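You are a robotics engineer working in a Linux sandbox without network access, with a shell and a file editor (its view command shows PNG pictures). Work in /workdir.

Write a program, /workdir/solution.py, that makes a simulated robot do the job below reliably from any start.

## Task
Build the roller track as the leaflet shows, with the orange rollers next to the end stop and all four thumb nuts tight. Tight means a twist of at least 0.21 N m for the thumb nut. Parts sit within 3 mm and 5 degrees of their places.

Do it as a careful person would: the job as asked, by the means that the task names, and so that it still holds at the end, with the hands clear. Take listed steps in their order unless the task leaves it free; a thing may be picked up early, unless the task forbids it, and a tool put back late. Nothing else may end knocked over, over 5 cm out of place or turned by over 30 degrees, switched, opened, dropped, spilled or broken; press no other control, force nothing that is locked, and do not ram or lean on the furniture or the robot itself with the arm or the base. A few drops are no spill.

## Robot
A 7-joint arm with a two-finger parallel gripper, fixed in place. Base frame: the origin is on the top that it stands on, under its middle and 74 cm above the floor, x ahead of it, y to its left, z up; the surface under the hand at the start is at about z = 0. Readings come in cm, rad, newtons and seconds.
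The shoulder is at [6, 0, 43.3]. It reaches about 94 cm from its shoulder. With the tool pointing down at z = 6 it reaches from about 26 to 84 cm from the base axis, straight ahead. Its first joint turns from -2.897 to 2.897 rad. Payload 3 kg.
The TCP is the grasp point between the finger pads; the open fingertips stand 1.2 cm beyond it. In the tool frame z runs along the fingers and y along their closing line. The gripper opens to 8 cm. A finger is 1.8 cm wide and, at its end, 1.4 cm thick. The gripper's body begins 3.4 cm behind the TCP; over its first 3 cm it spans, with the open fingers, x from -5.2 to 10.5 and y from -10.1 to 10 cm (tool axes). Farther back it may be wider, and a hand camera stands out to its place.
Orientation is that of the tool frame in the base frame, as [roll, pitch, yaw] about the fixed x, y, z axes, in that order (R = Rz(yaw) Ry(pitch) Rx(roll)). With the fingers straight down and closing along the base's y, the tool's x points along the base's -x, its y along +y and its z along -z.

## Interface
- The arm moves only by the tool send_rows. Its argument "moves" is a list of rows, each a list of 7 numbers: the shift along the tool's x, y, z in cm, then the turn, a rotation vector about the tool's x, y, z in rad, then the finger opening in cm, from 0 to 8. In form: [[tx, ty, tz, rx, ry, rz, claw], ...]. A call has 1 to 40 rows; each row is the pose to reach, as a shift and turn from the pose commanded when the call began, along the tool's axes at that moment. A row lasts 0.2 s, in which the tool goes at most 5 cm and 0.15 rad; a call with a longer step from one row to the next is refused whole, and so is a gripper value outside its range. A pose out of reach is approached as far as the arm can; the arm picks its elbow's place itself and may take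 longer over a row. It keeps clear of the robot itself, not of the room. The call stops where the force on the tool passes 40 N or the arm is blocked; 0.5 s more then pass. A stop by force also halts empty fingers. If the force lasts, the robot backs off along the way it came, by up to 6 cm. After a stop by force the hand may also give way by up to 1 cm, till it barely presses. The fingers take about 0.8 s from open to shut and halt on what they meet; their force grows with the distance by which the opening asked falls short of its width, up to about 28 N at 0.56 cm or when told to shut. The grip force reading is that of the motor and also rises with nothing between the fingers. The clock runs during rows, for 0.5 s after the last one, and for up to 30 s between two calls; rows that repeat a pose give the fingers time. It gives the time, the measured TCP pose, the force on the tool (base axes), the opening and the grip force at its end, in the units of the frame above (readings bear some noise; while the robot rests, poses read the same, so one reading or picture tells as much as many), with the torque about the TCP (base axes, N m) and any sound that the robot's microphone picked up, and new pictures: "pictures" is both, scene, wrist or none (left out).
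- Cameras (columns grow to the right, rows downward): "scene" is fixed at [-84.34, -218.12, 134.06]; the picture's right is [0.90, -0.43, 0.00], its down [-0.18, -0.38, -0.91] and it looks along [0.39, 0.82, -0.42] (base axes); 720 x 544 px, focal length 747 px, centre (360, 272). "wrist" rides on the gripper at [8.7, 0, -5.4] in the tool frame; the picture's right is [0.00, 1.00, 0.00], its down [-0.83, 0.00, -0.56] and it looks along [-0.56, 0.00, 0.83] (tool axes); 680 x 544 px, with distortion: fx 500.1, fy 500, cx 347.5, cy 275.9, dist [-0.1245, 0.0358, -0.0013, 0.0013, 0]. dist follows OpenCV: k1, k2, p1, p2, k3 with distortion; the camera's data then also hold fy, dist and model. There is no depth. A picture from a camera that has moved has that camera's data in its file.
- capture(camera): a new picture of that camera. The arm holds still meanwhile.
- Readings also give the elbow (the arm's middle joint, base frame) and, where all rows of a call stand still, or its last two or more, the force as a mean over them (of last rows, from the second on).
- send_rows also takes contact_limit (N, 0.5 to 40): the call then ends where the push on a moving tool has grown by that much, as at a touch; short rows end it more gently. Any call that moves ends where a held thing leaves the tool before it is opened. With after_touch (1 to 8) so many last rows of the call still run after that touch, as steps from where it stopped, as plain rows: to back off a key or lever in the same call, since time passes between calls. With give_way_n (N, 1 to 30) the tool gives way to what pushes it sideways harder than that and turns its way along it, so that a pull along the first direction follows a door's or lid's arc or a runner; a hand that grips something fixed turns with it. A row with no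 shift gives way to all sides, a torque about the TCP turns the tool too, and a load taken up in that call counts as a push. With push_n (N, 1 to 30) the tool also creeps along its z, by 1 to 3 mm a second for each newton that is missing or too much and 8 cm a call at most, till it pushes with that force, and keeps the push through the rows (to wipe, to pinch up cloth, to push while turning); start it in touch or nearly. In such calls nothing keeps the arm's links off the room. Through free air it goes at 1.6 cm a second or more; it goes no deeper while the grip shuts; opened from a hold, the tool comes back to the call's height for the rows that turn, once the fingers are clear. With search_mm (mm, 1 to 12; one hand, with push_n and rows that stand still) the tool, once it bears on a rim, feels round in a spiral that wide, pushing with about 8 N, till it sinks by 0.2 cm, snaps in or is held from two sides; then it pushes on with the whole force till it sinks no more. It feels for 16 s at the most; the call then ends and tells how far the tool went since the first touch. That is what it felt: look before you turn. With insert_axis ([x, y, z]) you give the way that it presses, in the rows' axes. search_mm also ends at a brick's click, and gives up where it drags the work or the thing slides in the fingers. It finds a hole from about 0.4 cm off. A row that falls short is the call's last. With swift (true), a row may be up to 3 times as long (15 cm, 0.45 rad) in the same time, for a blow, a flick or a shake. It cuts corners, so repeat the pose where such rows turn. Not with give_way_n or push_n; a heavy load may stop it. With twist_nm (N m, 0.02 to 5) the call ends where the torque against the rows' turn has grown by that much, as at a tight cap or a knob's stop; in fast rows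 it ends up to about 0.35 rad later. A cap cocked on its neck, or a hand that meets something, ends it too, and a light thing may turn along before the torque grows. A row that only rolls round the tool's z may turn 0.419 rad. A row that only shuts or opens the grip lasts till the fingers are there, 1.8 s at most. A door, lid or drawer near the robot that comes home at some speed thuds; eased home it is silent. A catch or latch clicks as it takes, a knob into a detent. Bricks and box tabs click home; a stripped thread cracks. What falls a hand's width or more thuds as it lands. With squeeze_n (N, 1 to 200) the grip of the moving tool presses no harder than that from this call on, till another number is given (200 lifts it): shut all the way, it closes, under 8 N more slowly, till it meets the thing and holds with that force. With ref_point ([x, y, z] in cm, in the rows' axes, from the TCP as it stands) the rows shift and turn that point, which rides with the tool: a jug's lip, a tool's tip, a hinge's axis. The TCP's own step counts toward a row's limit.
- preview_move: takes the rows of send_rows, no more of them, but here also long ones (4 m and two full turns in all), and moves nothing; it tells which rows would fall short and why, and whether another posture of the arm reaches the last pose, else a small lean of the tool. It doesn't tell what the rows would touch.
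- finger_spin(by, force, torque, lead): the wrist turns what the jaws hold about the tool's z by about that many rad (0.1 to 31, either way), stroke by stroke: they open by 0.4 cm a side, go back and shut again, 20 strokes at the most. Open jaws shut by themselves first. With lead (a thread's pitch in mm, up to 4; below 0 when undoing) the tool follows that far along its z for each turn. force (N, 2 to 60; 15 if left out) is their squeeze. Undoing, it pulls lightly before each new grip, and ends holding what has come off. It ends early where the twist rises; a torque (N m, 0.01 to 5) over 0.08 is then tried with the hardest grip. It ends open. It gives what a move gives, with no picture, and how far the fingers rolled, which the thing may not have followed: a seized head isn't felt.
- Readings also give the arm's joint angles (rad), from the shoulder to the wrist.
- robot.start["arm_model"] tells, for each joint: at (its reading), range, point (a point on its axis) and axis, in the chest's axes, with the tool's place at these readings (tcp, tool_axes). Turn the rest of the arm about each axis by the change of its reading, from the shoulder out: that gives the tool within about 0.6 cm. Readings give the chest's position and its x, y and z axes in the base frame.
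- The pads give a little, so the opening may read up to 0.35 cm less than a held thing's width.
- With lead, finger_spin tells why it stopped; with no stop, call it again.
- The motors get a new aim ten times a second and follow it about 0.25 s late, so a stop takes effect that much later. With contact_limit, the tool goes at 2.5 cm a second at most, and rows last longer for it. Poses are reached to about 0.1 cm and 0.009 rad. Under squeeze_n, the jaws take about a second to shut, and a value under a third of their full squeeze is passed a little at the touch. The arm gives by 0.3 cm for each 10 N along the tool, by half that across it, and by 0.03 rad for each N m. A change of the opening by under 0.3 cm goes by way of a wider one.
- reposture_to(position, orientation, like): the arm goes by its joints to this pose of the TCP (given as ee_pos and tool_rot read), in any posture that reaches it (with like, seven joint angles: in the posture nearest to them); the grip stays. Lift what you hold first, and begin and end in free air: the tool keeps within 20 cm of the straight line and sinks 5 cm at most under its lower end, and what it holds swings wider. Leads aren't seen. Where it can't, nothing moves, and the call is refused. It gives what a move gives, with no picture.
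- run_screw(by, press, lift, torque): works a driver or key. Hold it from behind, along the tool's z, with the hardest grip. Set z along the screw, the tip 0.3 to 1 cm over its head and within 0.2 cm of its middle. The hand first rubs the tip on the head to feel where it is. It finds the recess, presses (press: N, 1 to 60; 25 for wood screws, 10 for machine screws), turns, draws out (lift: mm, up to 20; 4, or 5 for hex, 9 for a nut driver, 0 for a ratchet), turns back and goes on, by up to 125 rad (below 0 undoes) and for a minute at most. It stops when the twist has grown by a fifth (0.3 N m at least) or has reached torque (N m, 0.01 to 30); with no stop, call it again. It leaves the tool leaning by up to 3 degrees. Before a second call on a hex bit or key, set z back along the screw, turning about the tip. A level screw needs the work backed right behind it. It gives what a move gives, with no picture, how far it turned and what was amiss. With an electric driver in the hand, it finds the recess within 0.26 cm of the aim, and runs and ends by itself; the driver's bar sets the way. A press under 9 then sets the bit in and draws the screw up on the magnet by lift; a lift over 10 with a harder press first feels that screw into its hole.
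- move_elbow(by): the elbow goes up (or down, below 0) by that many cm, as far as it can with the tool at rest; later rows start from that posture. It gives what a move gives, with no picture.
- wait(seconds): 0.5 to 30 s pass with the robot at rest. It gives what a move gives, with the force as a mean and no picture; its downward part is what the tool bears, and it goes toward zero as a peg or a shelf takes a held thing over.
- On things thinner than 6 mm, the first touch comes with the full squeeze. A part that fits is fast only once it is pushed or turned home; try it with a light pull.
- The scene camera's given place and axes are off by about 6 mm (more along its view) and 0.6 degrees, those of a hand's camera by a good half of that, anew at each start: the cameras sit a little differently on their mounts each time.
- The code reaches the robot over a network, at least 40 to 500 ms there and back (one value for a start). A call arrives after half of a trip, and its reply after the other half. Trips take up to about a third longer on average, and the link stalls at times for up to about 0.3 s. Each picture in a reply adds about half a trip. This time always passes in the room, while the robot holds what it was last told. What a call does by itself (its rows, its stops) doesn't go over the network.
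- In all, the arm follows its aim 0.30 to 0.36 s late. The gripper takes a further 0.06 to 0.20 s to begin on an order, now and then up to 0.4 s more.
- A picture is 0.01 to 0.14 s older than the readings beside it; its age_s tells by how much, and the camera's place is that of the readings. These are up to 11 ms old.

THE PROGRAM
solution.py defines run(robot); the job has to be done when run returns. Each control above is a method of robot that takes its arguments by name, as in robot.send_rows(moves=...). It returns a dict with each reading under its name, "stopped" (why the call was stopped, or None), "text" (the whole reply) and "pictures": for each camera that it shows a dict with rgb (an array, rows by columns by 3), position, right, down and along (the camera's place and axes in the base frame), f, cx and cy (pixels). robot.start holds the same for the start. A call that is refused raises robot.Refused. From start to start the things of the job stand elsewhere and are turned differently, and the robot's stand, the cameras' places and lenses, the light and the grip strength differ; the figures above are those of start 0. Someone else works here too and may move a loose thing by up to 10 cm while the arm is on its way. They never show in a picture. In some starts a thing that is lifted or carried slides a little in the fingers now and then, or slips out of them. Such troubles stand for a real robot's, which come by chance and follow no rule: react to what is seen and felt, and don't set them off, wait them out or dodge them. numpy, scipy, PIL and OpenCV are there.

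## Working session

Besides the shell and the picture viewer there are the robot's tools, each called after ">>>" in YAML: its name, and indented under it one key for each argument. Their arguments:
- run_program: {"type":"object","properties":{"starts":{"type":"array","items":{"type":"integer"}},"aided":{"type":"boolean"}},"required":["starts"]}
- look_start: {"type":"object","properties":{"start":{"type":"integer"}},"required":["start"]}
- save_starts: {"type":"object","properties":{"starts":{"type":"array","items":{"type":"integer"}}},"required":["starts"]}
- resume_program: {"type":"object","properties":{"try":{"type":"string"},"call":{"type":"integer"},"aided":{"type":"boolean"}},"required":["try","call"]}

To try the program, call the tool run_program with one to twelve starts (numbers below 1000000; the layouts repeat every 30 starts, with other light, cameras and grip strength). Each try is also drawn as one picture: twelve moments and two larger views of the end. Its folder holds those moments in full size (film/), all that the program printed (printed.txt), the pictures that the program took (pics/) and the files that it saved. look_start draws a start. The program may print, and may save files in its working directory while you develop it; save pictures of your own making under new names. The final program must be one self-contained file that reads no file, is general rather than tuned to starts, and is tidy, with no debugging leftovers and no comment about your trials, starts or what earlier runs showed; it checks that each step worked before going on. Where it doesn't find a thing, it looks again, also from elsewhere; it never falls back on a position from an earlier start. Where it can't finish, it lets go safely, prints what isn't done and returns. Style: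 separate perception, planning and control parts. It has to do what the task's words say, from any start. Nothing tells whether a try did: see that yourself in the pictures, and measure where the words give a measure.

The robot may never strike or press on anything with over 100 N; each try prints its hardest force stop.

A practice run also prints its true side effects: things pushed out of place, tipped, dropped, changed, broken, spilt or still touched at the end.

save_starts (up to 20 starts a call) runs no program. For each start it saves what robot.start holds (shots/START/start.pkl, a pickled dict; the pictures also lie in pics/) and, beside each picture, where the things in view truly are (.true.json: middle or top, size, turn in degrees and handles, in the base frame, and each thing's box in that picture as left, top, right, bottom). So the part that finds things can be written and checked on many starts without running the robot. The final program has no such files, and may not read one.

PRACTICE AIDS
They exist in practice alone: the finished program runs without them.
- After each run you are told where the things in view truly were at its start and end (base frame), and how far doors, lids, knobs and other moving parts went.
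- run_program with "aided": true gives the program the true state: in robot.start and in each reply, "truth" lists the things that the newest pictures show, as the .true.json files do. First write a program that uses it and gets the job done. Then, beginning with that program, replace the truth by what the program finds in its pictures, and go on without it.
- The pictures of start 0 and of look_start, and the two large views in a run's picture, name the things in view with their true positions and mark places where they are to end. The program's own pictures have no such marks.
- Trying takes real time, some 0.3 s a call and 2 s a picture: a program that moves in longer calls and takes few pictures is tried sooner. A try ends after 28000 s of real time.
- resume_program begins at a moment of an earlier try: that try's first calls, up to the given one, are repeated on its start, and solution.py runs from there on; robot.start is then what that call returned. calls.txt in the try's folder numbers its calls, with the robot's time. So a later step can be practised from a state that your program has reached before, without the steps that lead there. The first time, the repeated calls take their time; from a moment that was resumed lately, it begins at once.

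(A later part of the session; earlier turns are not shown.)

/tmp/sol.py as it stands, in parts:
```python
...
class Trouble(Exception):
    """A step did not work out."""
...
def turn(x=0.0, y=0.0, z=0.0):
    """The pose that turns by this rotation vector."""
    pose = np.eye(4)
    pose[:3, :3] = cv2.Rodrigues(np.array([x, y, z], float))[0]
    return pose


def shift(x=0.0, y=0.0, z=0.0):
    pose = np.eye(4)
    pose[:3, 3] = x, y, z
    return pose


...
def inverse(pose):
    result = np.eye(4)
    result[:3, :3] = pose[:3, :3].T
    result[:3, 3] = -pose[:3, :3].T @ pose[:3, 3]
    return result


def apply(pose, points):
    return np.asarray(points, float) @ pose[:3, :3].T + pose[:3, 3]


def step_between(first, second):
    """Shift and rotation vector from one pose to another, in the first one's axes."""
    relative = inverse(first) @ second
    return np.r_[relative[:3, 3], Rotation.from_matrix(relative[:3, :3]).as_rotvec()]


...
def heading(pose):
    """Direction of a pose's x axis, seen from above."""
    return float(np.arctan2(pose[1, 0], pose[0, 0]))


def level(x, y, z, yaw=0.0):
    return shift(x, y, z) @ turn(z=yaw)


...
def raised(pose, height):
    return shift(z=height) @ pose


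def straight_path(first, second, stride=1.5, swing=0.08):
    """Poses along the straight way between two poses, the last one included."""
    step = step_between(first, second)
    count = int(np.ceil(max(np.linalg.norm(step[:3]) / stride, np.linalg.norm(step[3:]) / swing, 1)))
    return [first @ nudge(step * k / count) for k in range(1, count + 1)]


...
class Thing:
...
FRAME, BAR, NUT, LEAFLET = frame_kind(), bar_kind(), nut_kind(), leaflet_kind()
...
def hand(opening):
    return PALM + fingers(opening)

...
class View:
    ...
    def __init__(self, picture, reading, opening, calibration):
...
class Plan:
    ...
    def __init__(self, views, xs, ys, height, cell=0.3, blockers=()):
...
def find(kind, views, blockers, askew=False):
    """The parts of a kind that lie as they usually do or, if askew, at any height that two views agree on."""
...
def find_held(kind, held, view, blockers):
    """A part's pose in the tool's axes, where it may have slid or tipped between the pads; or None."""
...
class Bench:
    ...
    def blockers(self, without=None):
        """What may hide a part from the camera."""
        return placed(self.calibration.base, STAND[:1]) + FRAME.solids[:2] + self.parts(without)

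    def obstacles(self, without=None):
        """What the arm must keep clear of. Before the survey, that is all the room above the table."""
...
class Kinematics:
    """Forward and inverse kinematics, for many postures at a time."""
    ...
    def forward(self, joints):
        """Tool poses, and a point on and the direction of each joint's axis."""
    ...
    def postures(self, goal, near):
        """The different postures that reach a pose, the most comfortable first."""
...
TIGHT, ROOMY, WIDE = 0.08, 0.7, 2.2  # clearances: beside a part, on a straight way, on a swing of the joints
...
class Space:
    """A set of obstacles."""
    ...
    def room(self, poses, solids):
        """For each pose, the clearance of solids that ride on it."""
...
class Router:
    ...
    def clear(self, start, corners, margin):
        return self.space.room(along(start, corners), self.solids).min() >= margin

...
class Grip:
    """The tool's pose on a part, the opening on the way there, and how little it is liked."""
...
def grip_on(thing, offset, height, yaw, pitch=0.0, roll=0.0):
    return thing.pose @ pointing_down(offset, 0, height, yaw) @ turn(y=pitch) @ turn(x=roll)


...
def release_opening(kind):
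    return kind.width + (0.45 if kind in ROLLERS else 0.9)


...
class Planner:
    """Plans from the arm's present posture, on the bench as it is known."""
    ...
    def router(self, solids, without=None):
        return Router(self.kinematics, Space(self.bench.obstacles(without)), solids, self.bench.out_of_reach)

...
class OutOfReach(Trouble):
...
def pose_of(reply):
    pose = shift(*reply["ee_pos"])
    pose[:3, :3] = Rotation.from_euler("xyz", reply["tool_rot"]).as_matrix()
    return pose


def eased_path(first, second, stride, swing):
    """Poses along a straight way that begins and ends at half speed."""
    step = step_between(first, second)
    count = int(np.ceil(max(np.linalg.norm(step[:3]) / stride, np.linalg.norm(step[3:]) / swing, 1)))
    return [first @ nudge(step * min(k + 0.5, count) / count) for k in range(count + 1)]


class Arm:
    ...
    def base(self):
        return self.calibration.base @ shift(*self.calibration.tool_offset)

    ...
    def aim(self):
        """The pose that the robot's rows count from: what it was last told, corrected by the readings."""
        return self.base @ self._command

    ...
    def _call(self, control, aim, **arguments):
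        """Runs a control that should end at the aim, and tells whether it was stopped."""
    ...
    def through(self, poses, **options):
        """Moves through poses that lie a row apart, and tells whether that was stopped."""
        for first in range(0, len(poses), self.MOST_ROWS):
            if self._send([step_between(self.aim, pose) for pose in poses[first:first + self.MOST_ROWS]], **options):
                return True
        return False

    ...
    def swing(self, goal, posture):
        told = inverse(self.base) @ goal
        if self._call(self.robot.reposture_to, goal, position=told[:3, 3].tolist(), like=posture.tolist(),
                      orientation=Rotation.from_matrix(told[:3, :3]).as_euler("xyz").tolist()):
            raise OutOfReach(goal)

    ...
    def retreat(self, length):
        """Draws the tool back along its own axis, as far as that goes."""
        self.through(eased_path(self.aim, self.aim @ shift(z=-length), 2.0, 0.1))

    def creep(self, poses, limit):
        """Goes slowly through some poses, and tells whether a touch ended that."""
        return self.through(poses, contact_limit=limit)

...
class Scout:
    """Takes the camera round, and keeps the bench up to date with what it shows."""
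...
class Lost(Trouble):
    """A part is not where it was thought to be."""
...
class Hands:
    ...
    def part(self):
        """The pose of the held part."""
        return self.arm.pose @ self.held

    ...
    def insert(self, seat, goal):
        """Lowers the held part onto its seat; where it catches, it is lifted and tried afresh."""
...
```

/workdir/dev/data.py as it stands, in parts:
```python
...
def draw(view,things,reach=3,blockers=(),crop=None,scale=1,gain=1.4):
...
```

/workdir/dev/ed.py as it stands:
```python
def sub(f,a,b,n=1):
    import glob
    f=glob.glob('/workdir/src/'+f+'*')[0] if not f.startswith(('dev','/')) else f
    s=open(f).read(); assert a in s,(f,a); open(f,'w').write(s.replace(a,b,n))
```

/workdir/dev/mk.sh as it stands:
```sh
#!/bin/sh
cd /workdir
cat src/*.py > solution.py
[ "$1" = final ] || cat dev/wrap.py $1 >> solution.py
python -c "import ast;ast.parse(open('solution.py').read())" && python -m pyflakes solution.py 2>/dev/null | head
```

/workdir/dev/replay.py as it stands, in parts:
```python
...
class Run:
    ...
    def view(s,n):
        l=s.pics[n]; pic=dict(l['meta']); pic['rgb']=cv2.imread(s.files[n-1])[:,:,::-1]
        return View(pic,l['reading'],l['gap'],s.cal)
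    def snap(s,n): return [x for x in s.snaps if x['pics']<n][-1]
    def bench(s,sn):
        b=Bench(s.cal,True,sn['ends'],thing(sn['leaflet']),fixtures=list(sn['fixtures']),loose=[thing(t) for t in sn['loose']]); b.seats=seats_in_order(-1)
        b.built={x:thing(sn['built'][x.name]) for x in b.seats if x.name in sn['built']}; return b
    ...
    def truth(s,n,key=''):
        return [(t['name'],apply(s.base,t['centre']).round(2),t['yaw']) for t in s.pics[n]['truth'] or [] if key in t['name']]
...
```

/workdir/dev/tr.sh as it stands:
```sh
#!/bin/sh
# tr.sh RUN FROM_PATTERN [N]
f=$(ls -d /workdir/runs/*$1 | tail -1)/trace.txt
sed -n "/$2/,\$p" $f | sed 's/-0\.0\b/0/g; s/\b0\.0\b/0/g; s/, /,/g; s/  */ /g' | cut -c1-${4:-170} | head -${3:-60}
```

```bash
cd /workdir && for d in runs/01[5-9]_* runs/02[0-2]_*; do [ -f $d/trace.txt ] && echo "$(basename $d) takes=$(grep -c ' take ' $d/trace.txt) $(awk '/ take /{n++} /Slipped/{printf "slip#%d(%s) ", n, $(NF-6) $(NF-5)}' $d/trace.txt) big: $(awk '/ take /{n++; k=$4 $5} / held p/{s=$0; sub(/.* d \[/,"",s); sub(/\].*/,"",s); split(s,a,", "); if (a[1]^2>.16||a[3]^2>.16||a[4]^2>.0036) printf "#%d%s(%.1f,%.1f,%.2f) ", n,substr(k,1,3),a[1],a[3],a[4]}' $d/trace.txt)"; done | cut -c1-260
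```

```text
017_start13 takes=22  big: #1tak(0.6,-0.3,0.00) 
017_start4 takes=4  big: #1tak(0.6,-0.3,0.00) 
018_start1 takes=10 slip#10(endstop)  big: #10tak(-0.4,-0.9,0.00) #10tak(1.3,-0.0,-0.00) 
018_start12 takes=11  big: 
018_start13 takes=12  big: #6tak(-1.0,-0.1,-0.00) 
018_start20 takes=12 slip#3(steelroller)  big: 
018_start4 takes=11  big: #5tak(0.0,-0.4,-0.00) 
018_start9 takes=13 slip#8(steelroller) slip#13(guidebar)  big: 
021_start1 takes=17  big: 
021_start12 takes=22  big: #7tak(0.2,0.3,-0.07) #7tak(-0.2,-0.2,0.08) #10tak(0.4,-0.1,0.24) #10tak(-0.8,0.6,0.11) #10tak(0.4,-0.4,-0.10) #10tak(-0.4,1.0,0.14) #13tak(-0.0,-0.5,0.04) #15tak(-0.0,-0.5,0.04) #16tak(-0.0,-0.5,0.04) #17tak(-0.0,-0.5,0.04) #18tak(-0
021_start13 takes=26  big: #7tak(0.2,0.4,-0.08) #7tak(-0.2,-0.3,0.08) #12tak(-0.8,-3.6,0.20) #14tak(0.0,-0.7,0.05) 
021_start20 takes=22 slip#17(guidebar)  big: #4tak(0.4,0.5,-0.13) #4tak(-0.5,-0.3,0.13) #15tak(0.1,-0.7,-0.06) 
021_start4 takes=19 slip#10(orangeroller) slip#13(guidebar)  big: #6tak(0.5,0.2,-0.14) #6tak(-0.5,-0.1,0.14) #12tak(0.1,0.4,-0.18) 
021_start9 takes=23 slip#1(thumbnut)  big: 
022_start11 takes=11  big: #11tak(-0.8,-3.1,0.22) 
022_start12 takes=13  big: 
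022_start13 takes=15 slip#5(steelroller) slip#6(steelroller) slip#7(steelroller)  big: 
022_start2 takes=11 slip#8(orangeroller)  big: 
022_start20 takes=15 slip#8(steelroller)  big: #13tak(0.1,-0.5,-0.05) 
022_start28 takes=15 slip#9(orangeroller)  big: #1tak(0.0,-0.6,-0.00) 
022_start6 takes=13  big: #9tak(0.0,-0.0,-0.06) #12tak(-0.0,-1.2,0.10) 
022_start9 takes=17 slip#9(orangeroller)  big: #13tak(0.0,0.6,-0.05) #14tak(-0.1,-0.5,0.04) 
```

```bash
cd /workdir && for d in runs/01[8-9]_* runs/02[0-2]_*; do [ -f $d/trace.txt ] && awk -v d=$(basename $d) '/ take /{if(on)print line; on=($0~/take guide/); if(on){s=$0; sub(/.*grip \[/,"",s); sub(/\].*/,"",s); gsub(/ /,"",s); line=d" "s}} on&&/  grip True/{s=$0; sub(/.*grip True /,"",s); split(s,a," "); line=line" F"a[2]} on&&/ held p/{s=$0; sub(/.* d \[/,"",s); sub(/\].*/,"",s); split(s,a,", "); line=line" "a[4]} END{if(on)print line}' $d/trace.txt; done | cut -c1-150
```

```text
018_start12 -11.5,0.0,-1.25,-0.0,0.0,-3.14 F26.3 0.0
018_start13 11.5,0.0,-0.7,0.0,0.0,0.0 F34.6 0.0 -0.0 -0.0 -0.0 -0.0
018_start9 -11.5,0.0,-0.7,-0.0,0.0,-3.14 F29.3
021_start1 11.5,0.0,-0.7,0.0,0.0,0.0 F38.0 -0.003 -0.001 0.003
021_start1 10.0,0.0,-1.0,-0.07,0.0,-0.0 F37.4 -0.023 -0.001
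021_start1 10.0,0.0,-1.0,-0.07,0.0,0.0 F37.5 -0.001 -0.005 -0.005
021_start12 -11.5,0.0,-1.25,-0.0,0.0,-3.14 F26.0 0.016 -0.005
021_start12 -11.5,0.0,-0.7,-0.0,0.11,-3.14 F25.9 0.039 -0.004
021_start12 -11.5,0.0,-0.7,-0.0,0.11,-3.14 F25.7 0.026 0.002
021_start12 -11.5,-0.0,-0.7,-0.0,0.11,-3.14 F26.0 0.043 0.003
021_start12 -11.5,0.0,-0.7,-0.0,0.11,-3.14 F25.9 0.042 -0.002
021_start12 -11.5,0.0,-0.7,-0.0,0.11,-3.14 F25.3 0.045 -0.002
021_start12 -11.5,-0.0,-0.7,-0.0,0.11,-3.14 F25.9 0.046 -0.003
021_start12 -11.5,-0.0,-0.7,-0.0,0.11,-3.14 F25.8 0.055 -0.001
021_start12 -11.5,-0.0,-0.7,-0.0,0.11,-3.14 F25.7 0.048 0.003
021_start12 -10.0,0.0,-1.0,-0.0,0.11,-3.14 F26.5 0.014 0.029
021_start12 -11.5,-0.0,-1.0,-0.0,0.11,-3.14 F26.1 0.055 0.001
021_start13 11.5,0.0,-0.7,0.0,0.0,0.0 F33.9 -0.004 -0.001 -0.001
021_start13 -13.0,0.0,-1.0,-0.0,0.11,-3.14 F34.1 0.049 0.003
021_start13 -11.5,0.0,-1.0,-0.0,0.0,-3.14 F33.6 0.003 -0.001 -0.001
021_start20 11.5,-0.0,-0.7,0.07,-0.0,-0.0 F42.2 -0.001 -0.001
021_start20 11.5,0.0,-1.0,0.13,0.0,0.0 F42.5 -0.064 -0.007
021_start20 11.5,-0.0,-0.7,0.07,-0.0,-0.0 F42.3 -0.004 -0.001
021_start20 13.0,0.0,-1.25,0.0,0.0,0.0 F41.7 -0.004
021_start20 11.5,0.0,-1.25,0.0,0.0,0.0 F41.9 -0.0 -0.001
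021_start20 13.0,-0.0,-1.0,0.0,0.0,0.0 F42.2 -0.005 -0.0
021_start20 13.0,-0.0,-1.25,0.0,0.0,0.0 F42.0 -0.006 -0.002
021_start20 13.0,0.0,-1.0,0.0,0.0,0.0 F41.9 -0.003 -0.002
021_start20 13.0,0.0,-1.25,0.0,0.0,0.0 F41.5 -0.007 0.002
021_start4 -11.5,0.0,-0.7,0.0,0.0,-3.14 F22.2
021_start4 -11.5,0.0,-0.7,0.0,0.0,-3.14 F21.8 0.001 0.0 0.012
021_start4 -13.0,-0.0,-1.0,0.0,0.0,-3.14 F21.8 -0.0 0.002
021_start4 -13.0,0.0,-1.0,-0.0,0.0,-3.14 F21.8 0.002 -0.001 0.002
022_start11 -13.0,0.0,-1.25,0.0,-0.2,-3.13 F26.2 0.016 0.219
022_start12 -11.5,0.0,-1.25,-0.0,0.0,-3.14 F26.0 0.002 0.002 0.001
022_start12 11.5,0.0,-0.7,0.0,0.0,0.0 F25.6 -0.003 -0.001 -0.001
022_start20 11.5,0.0,-1.0,0.13,-0.0,-0.0 F42.2 -0.046 0.005 0.001
022_start20 11.5,-0.0,-0.7,0.07,-0.0,0.0 F41.7 -0.005 -0.002 -0.013
022_start28 -13.0,0.0,-1.25,-0.0,0.0,-3.14 F40.6 0.003 0.0 0.0
022_start28 -11.5,-0.0,-1.25,0.0,-0.2,-3.13 F40.0 0.037 0.006 0.004
022_start6 -11.5,0.0,-0.7,0.0,0.0,-3.14 F22.2 0.002 0.002 0.002
022_start6 -11.5,0.0,-1.0,0.0,-0.2,-3.13 F22.5 0.102 0.022 0.007
022_start9 -11.5,0.0,-0.7,-0.0,0.0,-3.14 F28.9 -0.002 0.004 -0.048 0.002 -0.003
022_start9 -13.0,0.0,-1.25,0.0,-0.2,-3.13 F28.9 0.035 -0.002 0.01
```

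```bash
cd /workdir && cat > /tmp/f5.py <<'E'
import sys; sys.path.insert(0,'/workdir/dev')
from replay import *
np.set_printoptions(precision=2,suppress=True,linewidth=200)
for d in sorted(glob.glob('/workdir/runs/02[12]_*')):
    r=Run(d); prev=None
    for l in r.log:
        if l['tag']=='call':
            if l['kw'].get('push_n')==9.0:
                o=l['o']; p=prev['o']; T=r.base@pose_of(o)
                print(d[-11:],l['call'],'rows',l['kw']['moves'][1],apply(r.base,p['ee_pos']).round(1),T[:3,3].round(1),'z',T[:3,2],'q',np.array(p['joint angles'])[[2,3,4,5]],np.array(o['joint angles'])[[2,3,4,5]],'F',o['force'],'dt %.1f'%(o['t']-p['t']),(o['stopped'] or '')[11:18])
            prev=l
E
python /tmp/f5.py | cut -c1-230 | head -40
```

```text
/021_start1 310 rows 4 [-12.3   1.2   2.9] [-14.2   1.2   2.9] z [ 0.  0. -1.] q [ 0.36  2.61  0.99 -0.28] [ 0.42  2.64  0.98 -0.34] F [3.5, -0.5, 9.3] dt 1.7 
/021_start1 326 rows 2 [-14.1   1.2   2.9] [-15.    1.3   2.8] z [ 0.  0. -1.] q [-0.07  2.46  1.92  0.05] [-0.08  2.46  1.98  0.05] F [4.2, 0.8, 11.6] dt 1.3 
021_start13 378 rows 10 [-13.5  -2.8   2.8] [-18.    0.2   2.8] z [ 0. -0. -1.] q [-0.13  2.58  2.54  0.14] [-0.11  2.6   2.7   0.15] F [3.2, -0.7, 8.8] dt 2.6 
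021_start20 347 rows 11 [-18.9 -12.9   2.8] [-19.  -18.8   2.8] z [-0. -0. -1.] q [-0.2   2.67  2.59  0.24] [-0.21  2.6   2.37  0.19] F [0.4, 2.2, 6.9] dt 3.3 
021_start20 447 rows 2 [-18.5 -15.9   2.9] [-19.4 -15.9   2.8] z [ 0. -0. -1.] q [-0.16  2.61  2.54  0.17] [-0.18  2.63  2.54  0.2 ] F [4.4, 0.8, 9.2] dt 1.4 
/021_start4 396 rows 8 [-11.5   1.9   2.8] [-14.4   4.8   2.8] z [ 0. -0. -1.] q [ 0.35  2.68 -2.33  0.31] [ 0.42  2.74 -2.38  0.41] F [2.5, -3.0, 10.7] dt 2.4 
022_start11 272 rows 10 [-21.3  23.2   2.9] [-21.2  23.5   2.9] z [ 0.  0. -1.] q [ 0.12  2.49 -2.07  0.09] [ 0.11  2.49 -2.05  0.08] F [-0.1, 0.6, -1.8] dt 1.0 row 3: 
022_start11 289 rows 5 [-21.3  23.3   2.9] [-21.3  26.3   2.9] z [-0.   -0.01 -1.  ] q [-0.11  2.79 -0.21 -0.32] [-0.08  2.72 -0.2  -0.25] F [0.2, -3.5, 10.1] dt 1.7 
022_start11 388 rows 15 [-12.9  -1.2   2.9] [-12.9   7.6   2.9] z [ 0.  0. -1.] q [ 0.2   2.65 -2.53  0.22] [ 0.32  2.64 -2.27  0.28] F [0.2, -0.4, 0.7] dt 4.0 row 15:
022_start20 338 rows 10 [-18.7 -12.7   2.9] [-18.7 -18.6   2.8] z [ 0.  0. -1.] q [ 0.18  2.67 -2.61  0.23] [ 0.08  2.54 -2.6   0.09] F [-0.1, 2.6, 9.3] dt 3.0 
022_start20 385 rows 12 [-13.4  -8.    2.9] [-19.3 -11.    2.9] z [ 0. -0. -1.] q [ 0.14  2.61 -2.57  0.17] [ 0.12  2.67 -2.79  0.21] F [2.5, -0.5, 9.2] dt 3.3 
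022_start28 358 rows 10 [-25.9 -18.3   3.1] [-25.9 -24.2   3.1] z [ 0.05  0.29 -0.96] q [-0.09  2.81 -1.1  -0.13] [ 0.22  2.71 -0.97  0.13] F [-0.3, 2.1, 19.0] dt 2.8 
022_start28 406 rows 10 [-12.2  24.6   2.9] [-12.2  30.    2.9] z [-0.  0. -1.] q [-0.13  2.73 -0.31 -0.27] [-0.07  2.63 -0.27 -0.17] F [-1.6, -3.6, 26.9] dt 2.8 row 10:
022_start28 422 rows 5 [-12.   25.5   2.9] [-12.   25.7   2.9] z [-0. -0. -1.] q [-0.01  2.73 -0.03 -0.25] [-0.01  2.72 -0.02 -0.25] F [1.0, 0.3, 1.3] dt 1.1 row 3: 
022_start28 439 rows 5 [-12.   25.6   2.9] [-11.9  28.6   2.9] z [ 0.  0. -1.] q [-0.03  2.72 -0.07 -0.26] [-0.01  2.67 -0.04 -0.2 ] F [1.6, -2.2, 8.6] dt 1.8 
/022_start6 297 rows 16 [-25.1 -20.8   3.2] [-25.  -29.3   3.2] z [ 0.06  0.52 -0.85] q [-0.31  2.74  1.25  0.59] [-0.45  2.56  1.    0.73] F [0.3, 8.1, 26.8] dt 3.9 
/022_start6 343 rows 16 [-15.8  -2.4   2.9] [-17.8 -11.4   2.9] z [-0. -0. -1.] q [-0.21  2.71  2.63  0.28] [-0.4   2.79  2.47  0.44] F [0.6, 2.8, 10.9] dt 3.9 
/022_start9 351 rows 16 [-23.9 -15.    3.2] [-23.8 -23.6   3.1] z [ 0.08  0.52 -0.85] q [-0.21  2.75  1.25  0.53] [-0.36  2.57  0.98  0.67] F [1.1, 6.9, 23.6] dt 4.1 
/022_start9 408 rows 10 [-14.   -7.8   2.9] [-18.4 -10.8   2.9] z [ 0.  0. -1.] q [ 0.15  2.63 -2.58  0.18] [ 0.12  2.66 -2.76  0.21] F [3.4, 2.3, 9.4] dt 2.8 
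```

```bash
cd /workdir && cat > /tmp/e1.py <<'E'
import sys; sys.path.insert(0,'/workdir/dev')
from ed import sub
# swing splitting
sub('50','''    def swing(self, goal, posture):
        told = inverse(self.base) @ goal
        if self._call(self.robot.reposture_to, goal, position=told[:3, 3].tolist(), like=posture.tolist(),
                      orientation=Rotation.from_matrix(told[:3, :3]).as_euler("xyz").tolist()):
            raise OutOfReach(goal)
''','''    def swing(self, goal, posture, splits=3):
        """Goes by the joints to a posture; where the robot finds no way there, in two halves."""
        told = inverse(self.base) @ goal
        try:
            stopped = self._call(self.robot.reposture_to, goal, position=told[:3, 3].tolist(), like=posture.tolist(),
                                 orientation=Rotation.from_matrix(told[:3, :3]).as_euler("xyz").tolist())
        except OutOfReach:
            if not splits:
                raise
            middle = (self.joints + posture) / 2
            self.swing(self.kinematics.forward(middle[None])[0][0], middle, splits - 1)
            self.swing(goal, posture, splits - 1)
        else:
            if stopped:
                raise OutOfReach(goal)
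''')
sub('50','''        self.opening, self.load = 8.0, None
''','''        self.kinematics = Kinematics(robot.start)
        self.opening, self.load = 8.0, None
''')
sub('50','''    def rub(self, corners, push, stride):''','''    def press(self, force):
        """Goes down in small steps until the tool bears with this force, and tells whether it does."""
        for _ in range(8):
            if self.state["force"][2] > force:
                return True
            self.through([raised(self.aim, -0.1)])
        return False

    def rub(self, corners, push, stride):''')
sub('55','''    def __init__(self, arm, kinematics, bench):
        self.arm, self.kinematics, self.bench = arm, kinematics, bench

    def planner(self):
        self.kinematics.base = self.arm.base
        return Planner(self.kinematics, self.bench, self.arm.joints, self.arm.aim)
''','''    def __init__(self, arm, bench):
        self.arm, self.bench = arm, bench

    def planner(self):
        arm = self.arm
        arm.kinematics.base = arm.base
        return Planner(arm.kinematics, self.bench, arm.joints, arm.aim)
''')
sub('60','Scout(self.arm, Kinematics(robot.start), self.bench)','Scout(self.arm, self.bench)')
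sub('60','''        if not arm.creep(straight_path(arm.aim, touch @ shift(z=0.6), 0.12), 5.0):
            raise Lost(thing)
        arm.rub([shift(*step) @ arm.aim], 9.0, 0.6)
''','''        if not (arm.creep(straight_path(arm.aim, touch @ shift(z=0.6), 0.12), 5.0) and arm.press(7.0)):
            raise Lost(thing)
        arm.through(straight_path(arm.aim, shift(*step) @ arm.aim, 0.6))
''')
sub('60','''        arm.retreat(6.0)

    def _put_back''','''        arm.retreat(np.clip(20.0 - arm.aim[2, 3], 0.0, 6.0))

    def _put_back''')
sub('50','''        self.through(eased_path(self.aim, self.aim @ shift(z=-length), 2.0, 0.1))''','''        if length > 0:
            self.through(eased_path(self.aim, self.aim @ shift(z=-length), 2.0, 0.1))''')
sub('55','self.arm.retreat(max(0.0, 42 - self.arm.aim[2, 3]))','self.arm.retreat(42 - self.arm.aim[2, 3])')
sub('60','arm.retreat(np.clip(20.0 - arm.aim[2, 3], 0.0, 6.0))','arm.retreat(min(6.0, 20.0 - arm.aim[2, 3]))')
# tolerant exits
sub('35','''    def arm_clear(self, postures):''','''    def can_leave(self, start, corners):
        """Whether a way out keeps clear or, from a place that is too tight already, gets no tighter."""
        return self.clear(start, corners, min(TIGHT, self.space.room([start], self.solids)[0] - 0.02))

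    def arm_clear(self, postures):''')
sub('35','if not (self.clear(start, [first], TIGHT) and','if not (self.can_leave(start, [first]) and')
sub('35','> WIDE and self.clear(pose, corners, TIGHT):','> WIDE and self.can_leave(pose, corners):')
sub('40','if router.clear(free, corners, TIGHT):','if router.can_leave(free, corners):')
# tilt
sub('40','''    def goals(self, seat, held, without=None, margin=0.25):
        """The poses of a held part on its seat that leave room for the hand and that the arm reaches."""
        space, solids = Space(self.bench.obstacles(without)), hand(release_opening(seat.kind))
        poses = [seat.pose @ turn(z=2 * np.pi * k / seat.kind.symmetry) for k in range(seat.kind.symmetry)]
        for pose in sorted(poses, key=lambda pose: np.linalg.norm(step_between(self.pose, pose @ inverse(held))[3:])):
            tool = pose @ inverse(held)
            if seat.built_in and tool[2, 2] > -0.98:
                return
            if (space.room([raised(tool, rise) for rise in (0.1, 1, 2, 3, 4)], solids).min() > margin
                    and self.kinematics.postures(tool, self.joints)):
                yield pose
''','''    def has_room(self, seat, tool, without=None, margin=-0.15):
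        """Whether the hand can go down to this pose, and open, with a part for a seat."""
        if seat.built_in and tool[2, 2] > (-0.99 if seat.kind is NUT else -0.95):
            return False
        poses = [raised(tool, rise) for rise in (0.1, 1, 2, 3, 4)]
        return Space(self.bench.obstacles(without)).room(poses, hand(release_opening(seat.kind))).min() > margin

    def goals(self, seat, held, without=None, margin=0.25):
        """The poses of a held part on its seat that leave room for the hand and that the arm reaches."""
        poses = [seat.pose @ turn(z=2 * np.pi * k / seat.kind.symmetry) for k in range(seat.kind.symmetry)]
        for pose in sorted(poses, key=lambda pose: np.linalg.norm(step_between(self.pose, pose @ inverse(held))[3:])):
            tool = pose @ inverse(held)
            if self.has_room(seat, tool, without, margin) and self.kinematics.postures(tool, self.joints):
                yield pose
''')
sub('60','''            if seat.built_in and abs(self.held[2, 0]) > 0.15:
                raise Trouble(f"the {seat.kind.name} has tipped in the fingers")''','''            if not self.scout.planner().has_room(seat, goal @ inverse(self.held), margin=-0.3):
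                raise Trouble(f"the {seat.kind.name} has slid too far in the fingers")''')
sub('40','''    return [Grip(grip_on(bar, offset * np.cos(yaw), height, yaw, roll=roll), opening,
                 0.1 * abs(offset - 11.5) + 0.7 * (height - 0.7) + 3 * abs(roll) + 0.2 * (4.2 - opening))
            for offset in (11.5, 10, 13) for height''','''    return [Grip(grip_on(bar, offset * np.cos(yaw), height, yaw, roll=roll), opening,
                 0.1 * offset * (0.6 * height + 5 * abs(roll)) + 0.2 * (4.2 - opening))
            for offset in (9, 11, 13) for height''')
sub('40','"""The grip is off the middle, with the nearer hole in the camera\'s sight."""','"""The grip is off the middle, with the nearer hole in the camera\'s sight; the cost is the risk of sagging."""')
sub('60','''raise Trouble(f"the hand cannot get at a {seat.kind.name}")''','''raise Trouble(f"the hand cannot get at any {seat.kind.name}")''')
E
python /tmp/e1.py && sh dev/mk.sh && cat dev/data.py | head -40; sh dev/tr.sh 022_start11 'ADVANCE guide bar' 40 200 | tail -22
```

```text
import sys,pickle,glob,os,time
import numpy as np
np.set_printoptions(precision=2,suppress=True,linewidth=170)
src=''.join(open(f).read() for f in sorted(glob.glob('/workdir/src/*.py')))
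open('/tmp/sol.py','w').write(src); sys.path.insert(0,'/tmp'); sys.path.insert(0,'/workdir/dev')
from sol import *
from mont import mont
RUNS=sorted(glob.glob('/workdir/runs/01[45]_start*'),key=lambda r:int(r.split('start')[1]))
def pose_of(o):
    P=shift(*o['ee_pos']); P[:3,:3]=Rotation.from_euler('xyz',o['tool_rot']).as_matrix(); return P
def load(run):
    D=pickle.load(open(run+'/log.pkl','rb')); cal=Calibration()
    V={l['name']:View(l['pic'],pose_of(l['o']),8.0,cal) for l in D['log']}
    T={}
    for l in D['log']:
        for t in l['truth']: T[(t['name'],tuple(np.round(np.array(t['centre'])/2)))]=t
    U=[]
    for t in T.values():
        if not any(u['name']==t['name'] and np.linalg.norm(np.array(u['centre'])-t['centre'])<0.5 for u in U): U.append(t)
    return V,cal,D['F'],U,D['start']
def draw(view,things,reach=3,blockers=(),crop=None,scale=1,gain=1.4):
    im=np.clip(view.rgb[:,:,::-1]*gain,0,255).astype(np.uint8); im=cv2.resize(im,None,fx=scale,fy=scale,interpolation=cv2.INTER_CUBIC)
    for t in things:
        P,n,px,f=view.edges(t.kind.outline,t.pose,reach,blockers)
        if not len(P): continue
        P=P[:,:3]
        uv=view.project(apply(t.pose,P)); e=np.abs(((px-uv)*n).sum(1))
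        for u,ok,ee in zip(uv,f,e): cv2.circle(im,tuple(np.round((u+.5)*scale-.5).astype(int)),1,(0,255,0) if ok and ee<1.8 else (0,0,255),-1)
    if crop: x,y,w,h=[int(c*scale) for c in crop]; im=im[y:y+h,x:x+w]
    return im
def setup(run):
    V,cal,F,U,st=load(run)
    cal.base=inverse(spot_frame([V['first']]))
    hi=[V[k] for k in('mid','right','left','leaf')]
    cal.base=inverse(fit(FRAME,np.eye(4),hi,(1,1,0,0,0,.03),14).pose)@cal.base
    allv=hi+[v for k,v in V.items() if k.startswith('cal')]
    sup=calibrate(allv)
    B=cal.base@shift(*cal.tool_offset)
    for t in U: t['p']=apply(B,t['centre']); t['a']=np.radians(t['yaw'])+heading(B)
    return V,cal,U,st,allv
[ 516 c297] add guide b [-20.24,8.02,0.86] y-1.52 s1.00
[ 516 c297] ADVANCE guide bar on the far rail
[ 516 c297] take guide b [-20.24,8.02,0.86] y-1.52 s1.00 grip [-13.0,0,-1.25,0,-0.2,-3.13] 4.2 -> guide bar on the far rail
[ 526 c300] again True p82 d [0.02,-0.05,-0.05,0,0] s1.00 err [-0.02,-0.02,0.06]
[ 532 c304] creep False left [0.08,-0.08,-0.05] F [-0.8,-0.7,0] T [0,0,-0.02]
[ 534 c305] grip True 2.19 26.2 [-21.09,21.06,2.11]
[ 538 c309] held p83 d [-0.011,-0.012,-0.223,0.016] err [-0.07,-0.05,0.17]
[ 545 c313] held p84 d [-0.813,0.044,-3.117,0.219] err [0.5,0.73,-1.96]
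[ 545 c313] !! insert Trouble the guide bar has tipped in the fingers
[ 545 c313] PUT BACK
[ 545 c313] !! no clear way
[ 548 c314] creep True left [-0.08,-0.01,-8.8] F [-0.9,0.2,0] T [0.03,0.05,-0.33]
[ 548 c314] let go at [8.73,0.78,5.63]
[ 552 c316] search ['guide bar'] [9.02,0.98,11.48]
[ 552 c316] steer -s- [0.9,0.4,-0.5,2.5,0.4,0.4,1.7] [0,-0.2,0,2.7,-2.4,0,-0.8]
[ 560 c320] steer -s- [0,-0.2,0,2.7,-2.4,0,-0.8] [0.6,-0.2,-0.9,2.6,-2.6,-0.1,-0.9]
[ 563 c323] steer -s- [0.6,-0.2,-1.0,2.7,-2.5,0,-1.0] [0.2,-0.2,0,2.7,-1.8,0.1,-1.2]
[ 689 c372] steer -s- [0.6,0.1,0.6,2.6,0.7,0.9,0.7] [1.8,0.3,-0.2,2.2,2.5,0,0.8]
[ 694 c375] steer -s- [1.8,0.3,-0.1,2.2,2.4,0,0.8] [1.3,0.4,0,2.2,1.5,0.2,1.4]
[ 696 c377] ADVANCE guide bar on the far rail
[ 696 c377] drag guide b [-13.02,-1.3,0.88] y-1.47 s0.97 [-13.02,-1.3,2.98] [0,9.0,0]
[ 696 c377] steer -ss-- [1.3,0.4,0,2.2,1.5,0.1,1.4] [-0.1,0.4,0,2.8,-2.5,0,0.7]
```

```bash
cd /workdir && cat > /tmp/f6.py <<'E'
import sys; sys.path.insert(0,'/workdir/dev')
from replay import *
r=Run('022_start11')
ims=[]
for n in (83,84):
    v=r.view(n); sn=r.snap(n); b=r.bench(sn)
    h=find_held(BAR,sn['before'],v,b.blockers())
    print(n,r.truth(n,'bar'),v.tool[:3,3],(v.tool@h)[:3,3],[t for t in r.pics[n]['truth'] if 'bar' in t['name']][0].keys())
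    ims.append(draw(v,[Thing(BAR,v.tool@h)],gain=1.0))
cv2.imwrite('/tmp/v.png',np.hstack(ims))
E
python /tmp/f6.py
```

```text
83 [('yellow guide bar', array([-20.37,   7.92,   3.65]), -87.0), ('yellow guide bar', array([-12.98,  -1.28,   0.75]), -84.0)] [-20.99  20.94   5.26] [-20.44   7.87   3.82] dict_keys(['name', 'centre', 'size', 'yaw', 'tilt', 'foot_top_z'])
84 [('yellow guide bar', array([8.12, 0.  , 8.45]), -93.0), ('yellow guide bar', array([-12.98,  -1.28,   0.75]), -84.0)] [ 8.77 13.03 10.84] [8.62 0.73 6.49] dict_keys(['name', 'centre', 'size', 'yaw', 'tilt', 'foot_top_z'])
```

View /tmp/v.png

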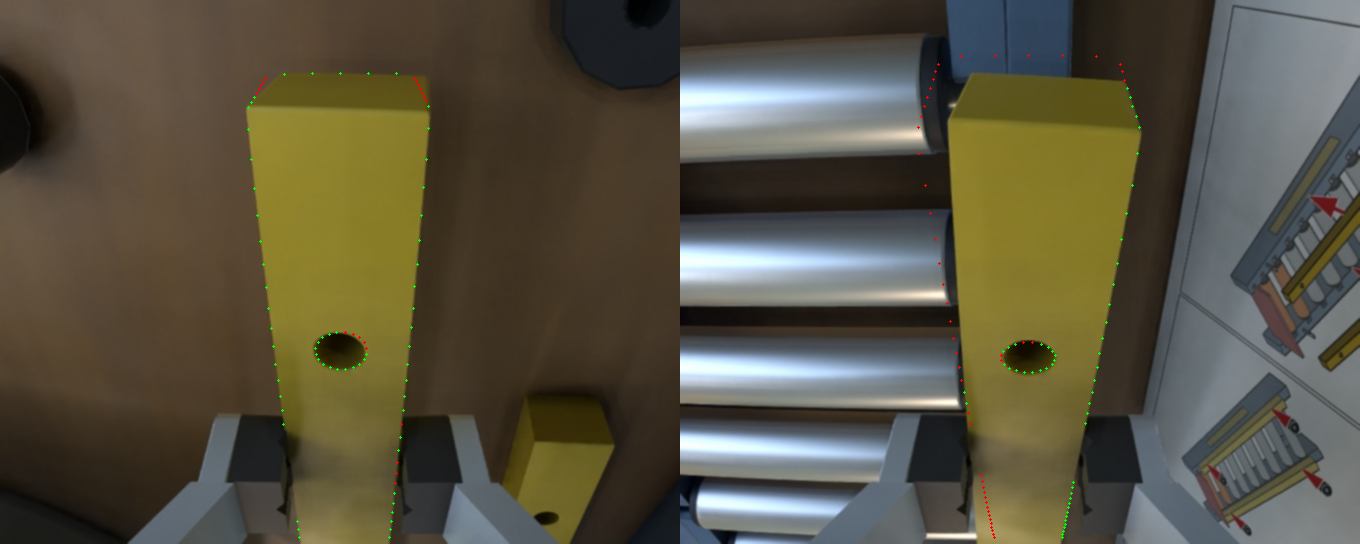

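```bash
cd /workdir && cat > /tmp/e2.py <<'E'
import sys; sys.path.insert(0,'/workdir/dev')
from ed import sub
sub('25','''    leeway = (0.08, 0.05, 0.3, 0, 0, 0) if kind is NUT else (0.3, 0.03, 0.3, 0, 0.05, 0.003)
    slides = itertools.product((0, -0.6, 0.6), np.arange(-0.5, kind.height / 2 + 0.6, 0.5), (0, -0.08, 0.08, -0.18, 0.18))
    best, best_score = None, 0.62
    for x, z, pitch in sorted(slides, key=lambda slide: np.abs(slide) @ (2, 1, 8)):
        if kind is NUT and (x or pitch):
            continue
        rough = fit(shape, view.tool @ shift(x, 0, z) @ turn(y=pitch), [coarse], leeway, 10, blockers)
''','''    slides = itertools.product((0, -0.6, 0.6), np.arange(-0.5, kind.height / 2 + 0.6, 0.5),
                               (0, -0.08, 0.08, -0.18, 0.18), (0, -0.04, 0.04))
    best, best_score = None, 0.62
    for x, z, pitch, twist in sorted(slides, key=lambda slide: np.abs(slide) @ (2, 1, 8, 50)):
        if kind is NUT and (x or pitch or twist):
            continue
        leeway = (0.08, 0.05, 0.3, 0, 0, 0) if kind is NUT else (0.3, 0.03, 0.3, abs(twist), 0.05, 0.003 + abs(twist))
        rough = fit(shape, view.tool @ shift(x, 0, z) @ turn(0, pitch, twist), [coarse], leeway, 10, blockers)
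''')
E
python /tmp/e2.py; cat > /tmp/f6.py <<'E'
import sys; sys.path.insert(0,'/workdir/dev')
from replay import *
r=Run('022_start11')
for n in (83,84):
    v=r.view(n); sn=r.snap(n); b=r.bench(sn); t0=time.time()
    h=find_held(BAR,sn['before'],v,b.blockers())
    print(n,r.truth(n,'bar')[0],(v.tool@h)[:3,3],step_between(sn['before'],h),time.time()-t0)
sn=r.snap(85); b=r.bench(sn)
V=[r.view(n) for n in (85,86,87)]
print([ (t['centre'],t['yaw'],t['tilt']) for t in r.pics[85]['truth'] if 'bar' in t['name']], r.truth(85,'bar'))
t0=time.time(); F=find(BAR,V,b.blockers(),True); print(time.time()-t0,[(t.place,t.support) for t in F])
p=r.truth(85,'bar')[0]; T=Thing(BAR,level(*p[1],np.radians(p[2])+heading(r.base)))
f=fit(BAR,T.pose,V,np.add(LOOKS[BAR].leeway,ASKEW),14,b.blockers()); print(f.support,f.place,f.pose[:3,:3])
cv2.imwrite('/tmp/v.png',cv2.resize(np.hstack([draw(v,[f],gain=1.0) for v in V]),None,fx=.75,fy=.75))
E
python /tmp/f6.py
```

```text
83 ('yellow guide bar', array([-20.37,   7.92,   3.65]), -87.0) [-20.44   7.87   3.82] [-0.01 -0.01 -0.22 -0.    0.02  0.  ] 0.0754706859588623
84 ('yellow guide bar', array([8.12, 0.  , 8.45]), -93.0) [8.09 0.03 8.57] [-0.11 -0.49 -1.04  0.05  0.07 -0.04] 0.6832633018493652
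[([48.1, 4.4, 7.6], -94.0, 20), ([27.0, 3.1, 0.9], -84.0, 0)] [('yellow guide bar', array([8.12, 0.  , 7.45]), -94.0), ('yellow guide bar', array([-12.98,  -1.28,   0.75]), -84.0)]
18.479535579681396 []
0.41301396145104635 [ 8.11 -1.37 11.34] [[-0.06  1.   -0.  ]
 [-1.   -0.06 -0.04]
 [-0.04  0.    1.  ]]
```

View /tmp/v.png

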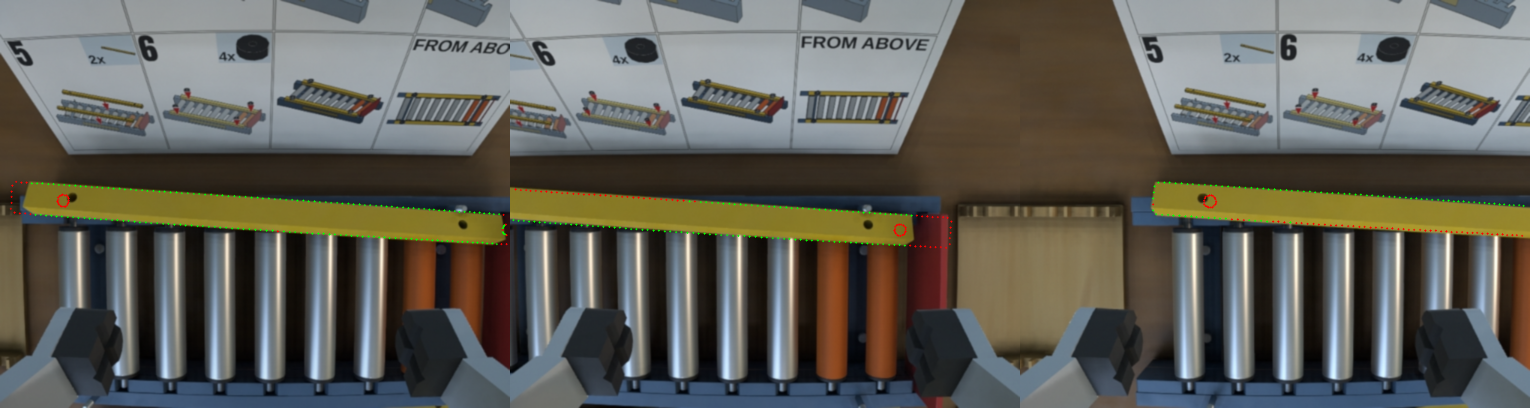

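```bash
cd /workdir && cat > /tmp/slips.py <<'E'
import sys; sys.path.insert(0,'/workdir/dev')
from replay import *
KEY={'steel':'steel','orange':'brake','end':'stop','guide':'bar','thumb':'nut'}
for d in sorted(sum([glob.glob('/workdir/runs/'+p) for p in sys.argv[1:]],[])):
    try: r=Run(d)
    except Exception: continue
    for sn in r.snaps:
        if sn['tag']=='trouble' and 'slipped' in sn['what']:
            key=KEY[sn['what'].split()[1]]; part=(sn['pose']@sn['held'])[:3,3]
            known=[t[1][:3,3] for t in sn['loose']+list(sn['built'].values())]
            got=None
            for n in range(sn['pics']+1,sn['pics']+25):
                if n in r.pics and r.pics[n]['truth']:
                    c=[t for t in r.pics[n]['truth'] if key in t['name'] and all(np.linalg.norm(apply(r.base,t['centre'])-k)>.8 for k in known)]
                    if c: got=c[0]; break
            last=[l for l in r.log if l['tag']=='call' and l['call']<=sn['call']][-1]
            print(d[-11:],key,'c%d'%sn['call'],last['name'][:6],'at',part.round(1),'->',got and (apply(r.base,got['centre']).round(1),got['yaw'],'tilt',got['tilt']),'thud' in last['o']['text'])
E
python /tmp/slips.py '018*' '02*'
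```

```text
/018_start1 stop c300 send_r at [ -0.1 -21.7   7.4] -> (array([ -2.2, -23.7,   3.2]), 103.0, 'tilt', 33) False
018_start20 steel c103 send_r at [  0.5 -28.5   9.7] -> (array([  0.5, -28.8,   2.2]), -90.0, 'tilt', 63) False
/018_start9 steel c227 send_r at [  0.5 -37.7   5.4] -> (array([  0.6, -37.5,   2.3]), -90.0, 'tilt', 27) False
/018_start9 bar c372 send_r at [-21.5  -6.3   4.3] -> None False
021_start20 bar c508 send_r at [-19.9  -4.9  16.4] -> (array([-20. ,  -5.3,   0.7]), -88.0, 'tilt', 0) False
/021_start4 brake c249 send_r at [ 0.6 40.7  9.6] -> (array([ 0.4, 43.7,  2.2]), 91.0, 'tilt', 139) False
/021_start4 bar c350 send_r at [-20.2 -12.7   4. ] -> (array([-20.3, -12.8,   0.7]), -95.0, 'tilt', 0) False
/021_start9 nut c49 send_r at [-12.   29.7   8. ] -> (array([-5.2, 22.3,  0.7]), -66.0, 'tilt', 0) False
022_start13 steel c140 send_r at [  0.6 -37.6   7.5] -> (array([  0.6, -37.6,   2.2]), -90.0, 'tilt', 9) False
022_start13 steel c169 send_r at [  0.5 -23.1   9.5] -> (array([  0.6, -28.8,   2.2]), 90.0, 'tilt', 135) False
022_start13 steel c194 send_r at [  0.6 -28.7   7.5] -> (array([  0.7, -28.8,   2.2]), 90.0, 'tilt', 99) False
/022_start2 brake c204 send_r at [ 0.5 40.9  7.6] -> (array([ 0.4, 40.9,  2.1]), -90.0, 'tilt', 21) False
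022_start20 steel c209 send_r at [  0.7 -37.8   4.4] -> (array([  0.5, -37.6,   2.2]), -90.0, 'tilt', 9) False
022_start28 brake c246 send_r at [ 0.6 40.9  7.4] -> (array([ 0.5, 40.8,  2.3]), -90.0, 'tilt', 27) False
/022_start9 brake c237 send_r at [ 0.4 40.7  7.6] -> (array([ 0.3, 40.8,  2.3]), -90.0, 'tilt', 27) False
```

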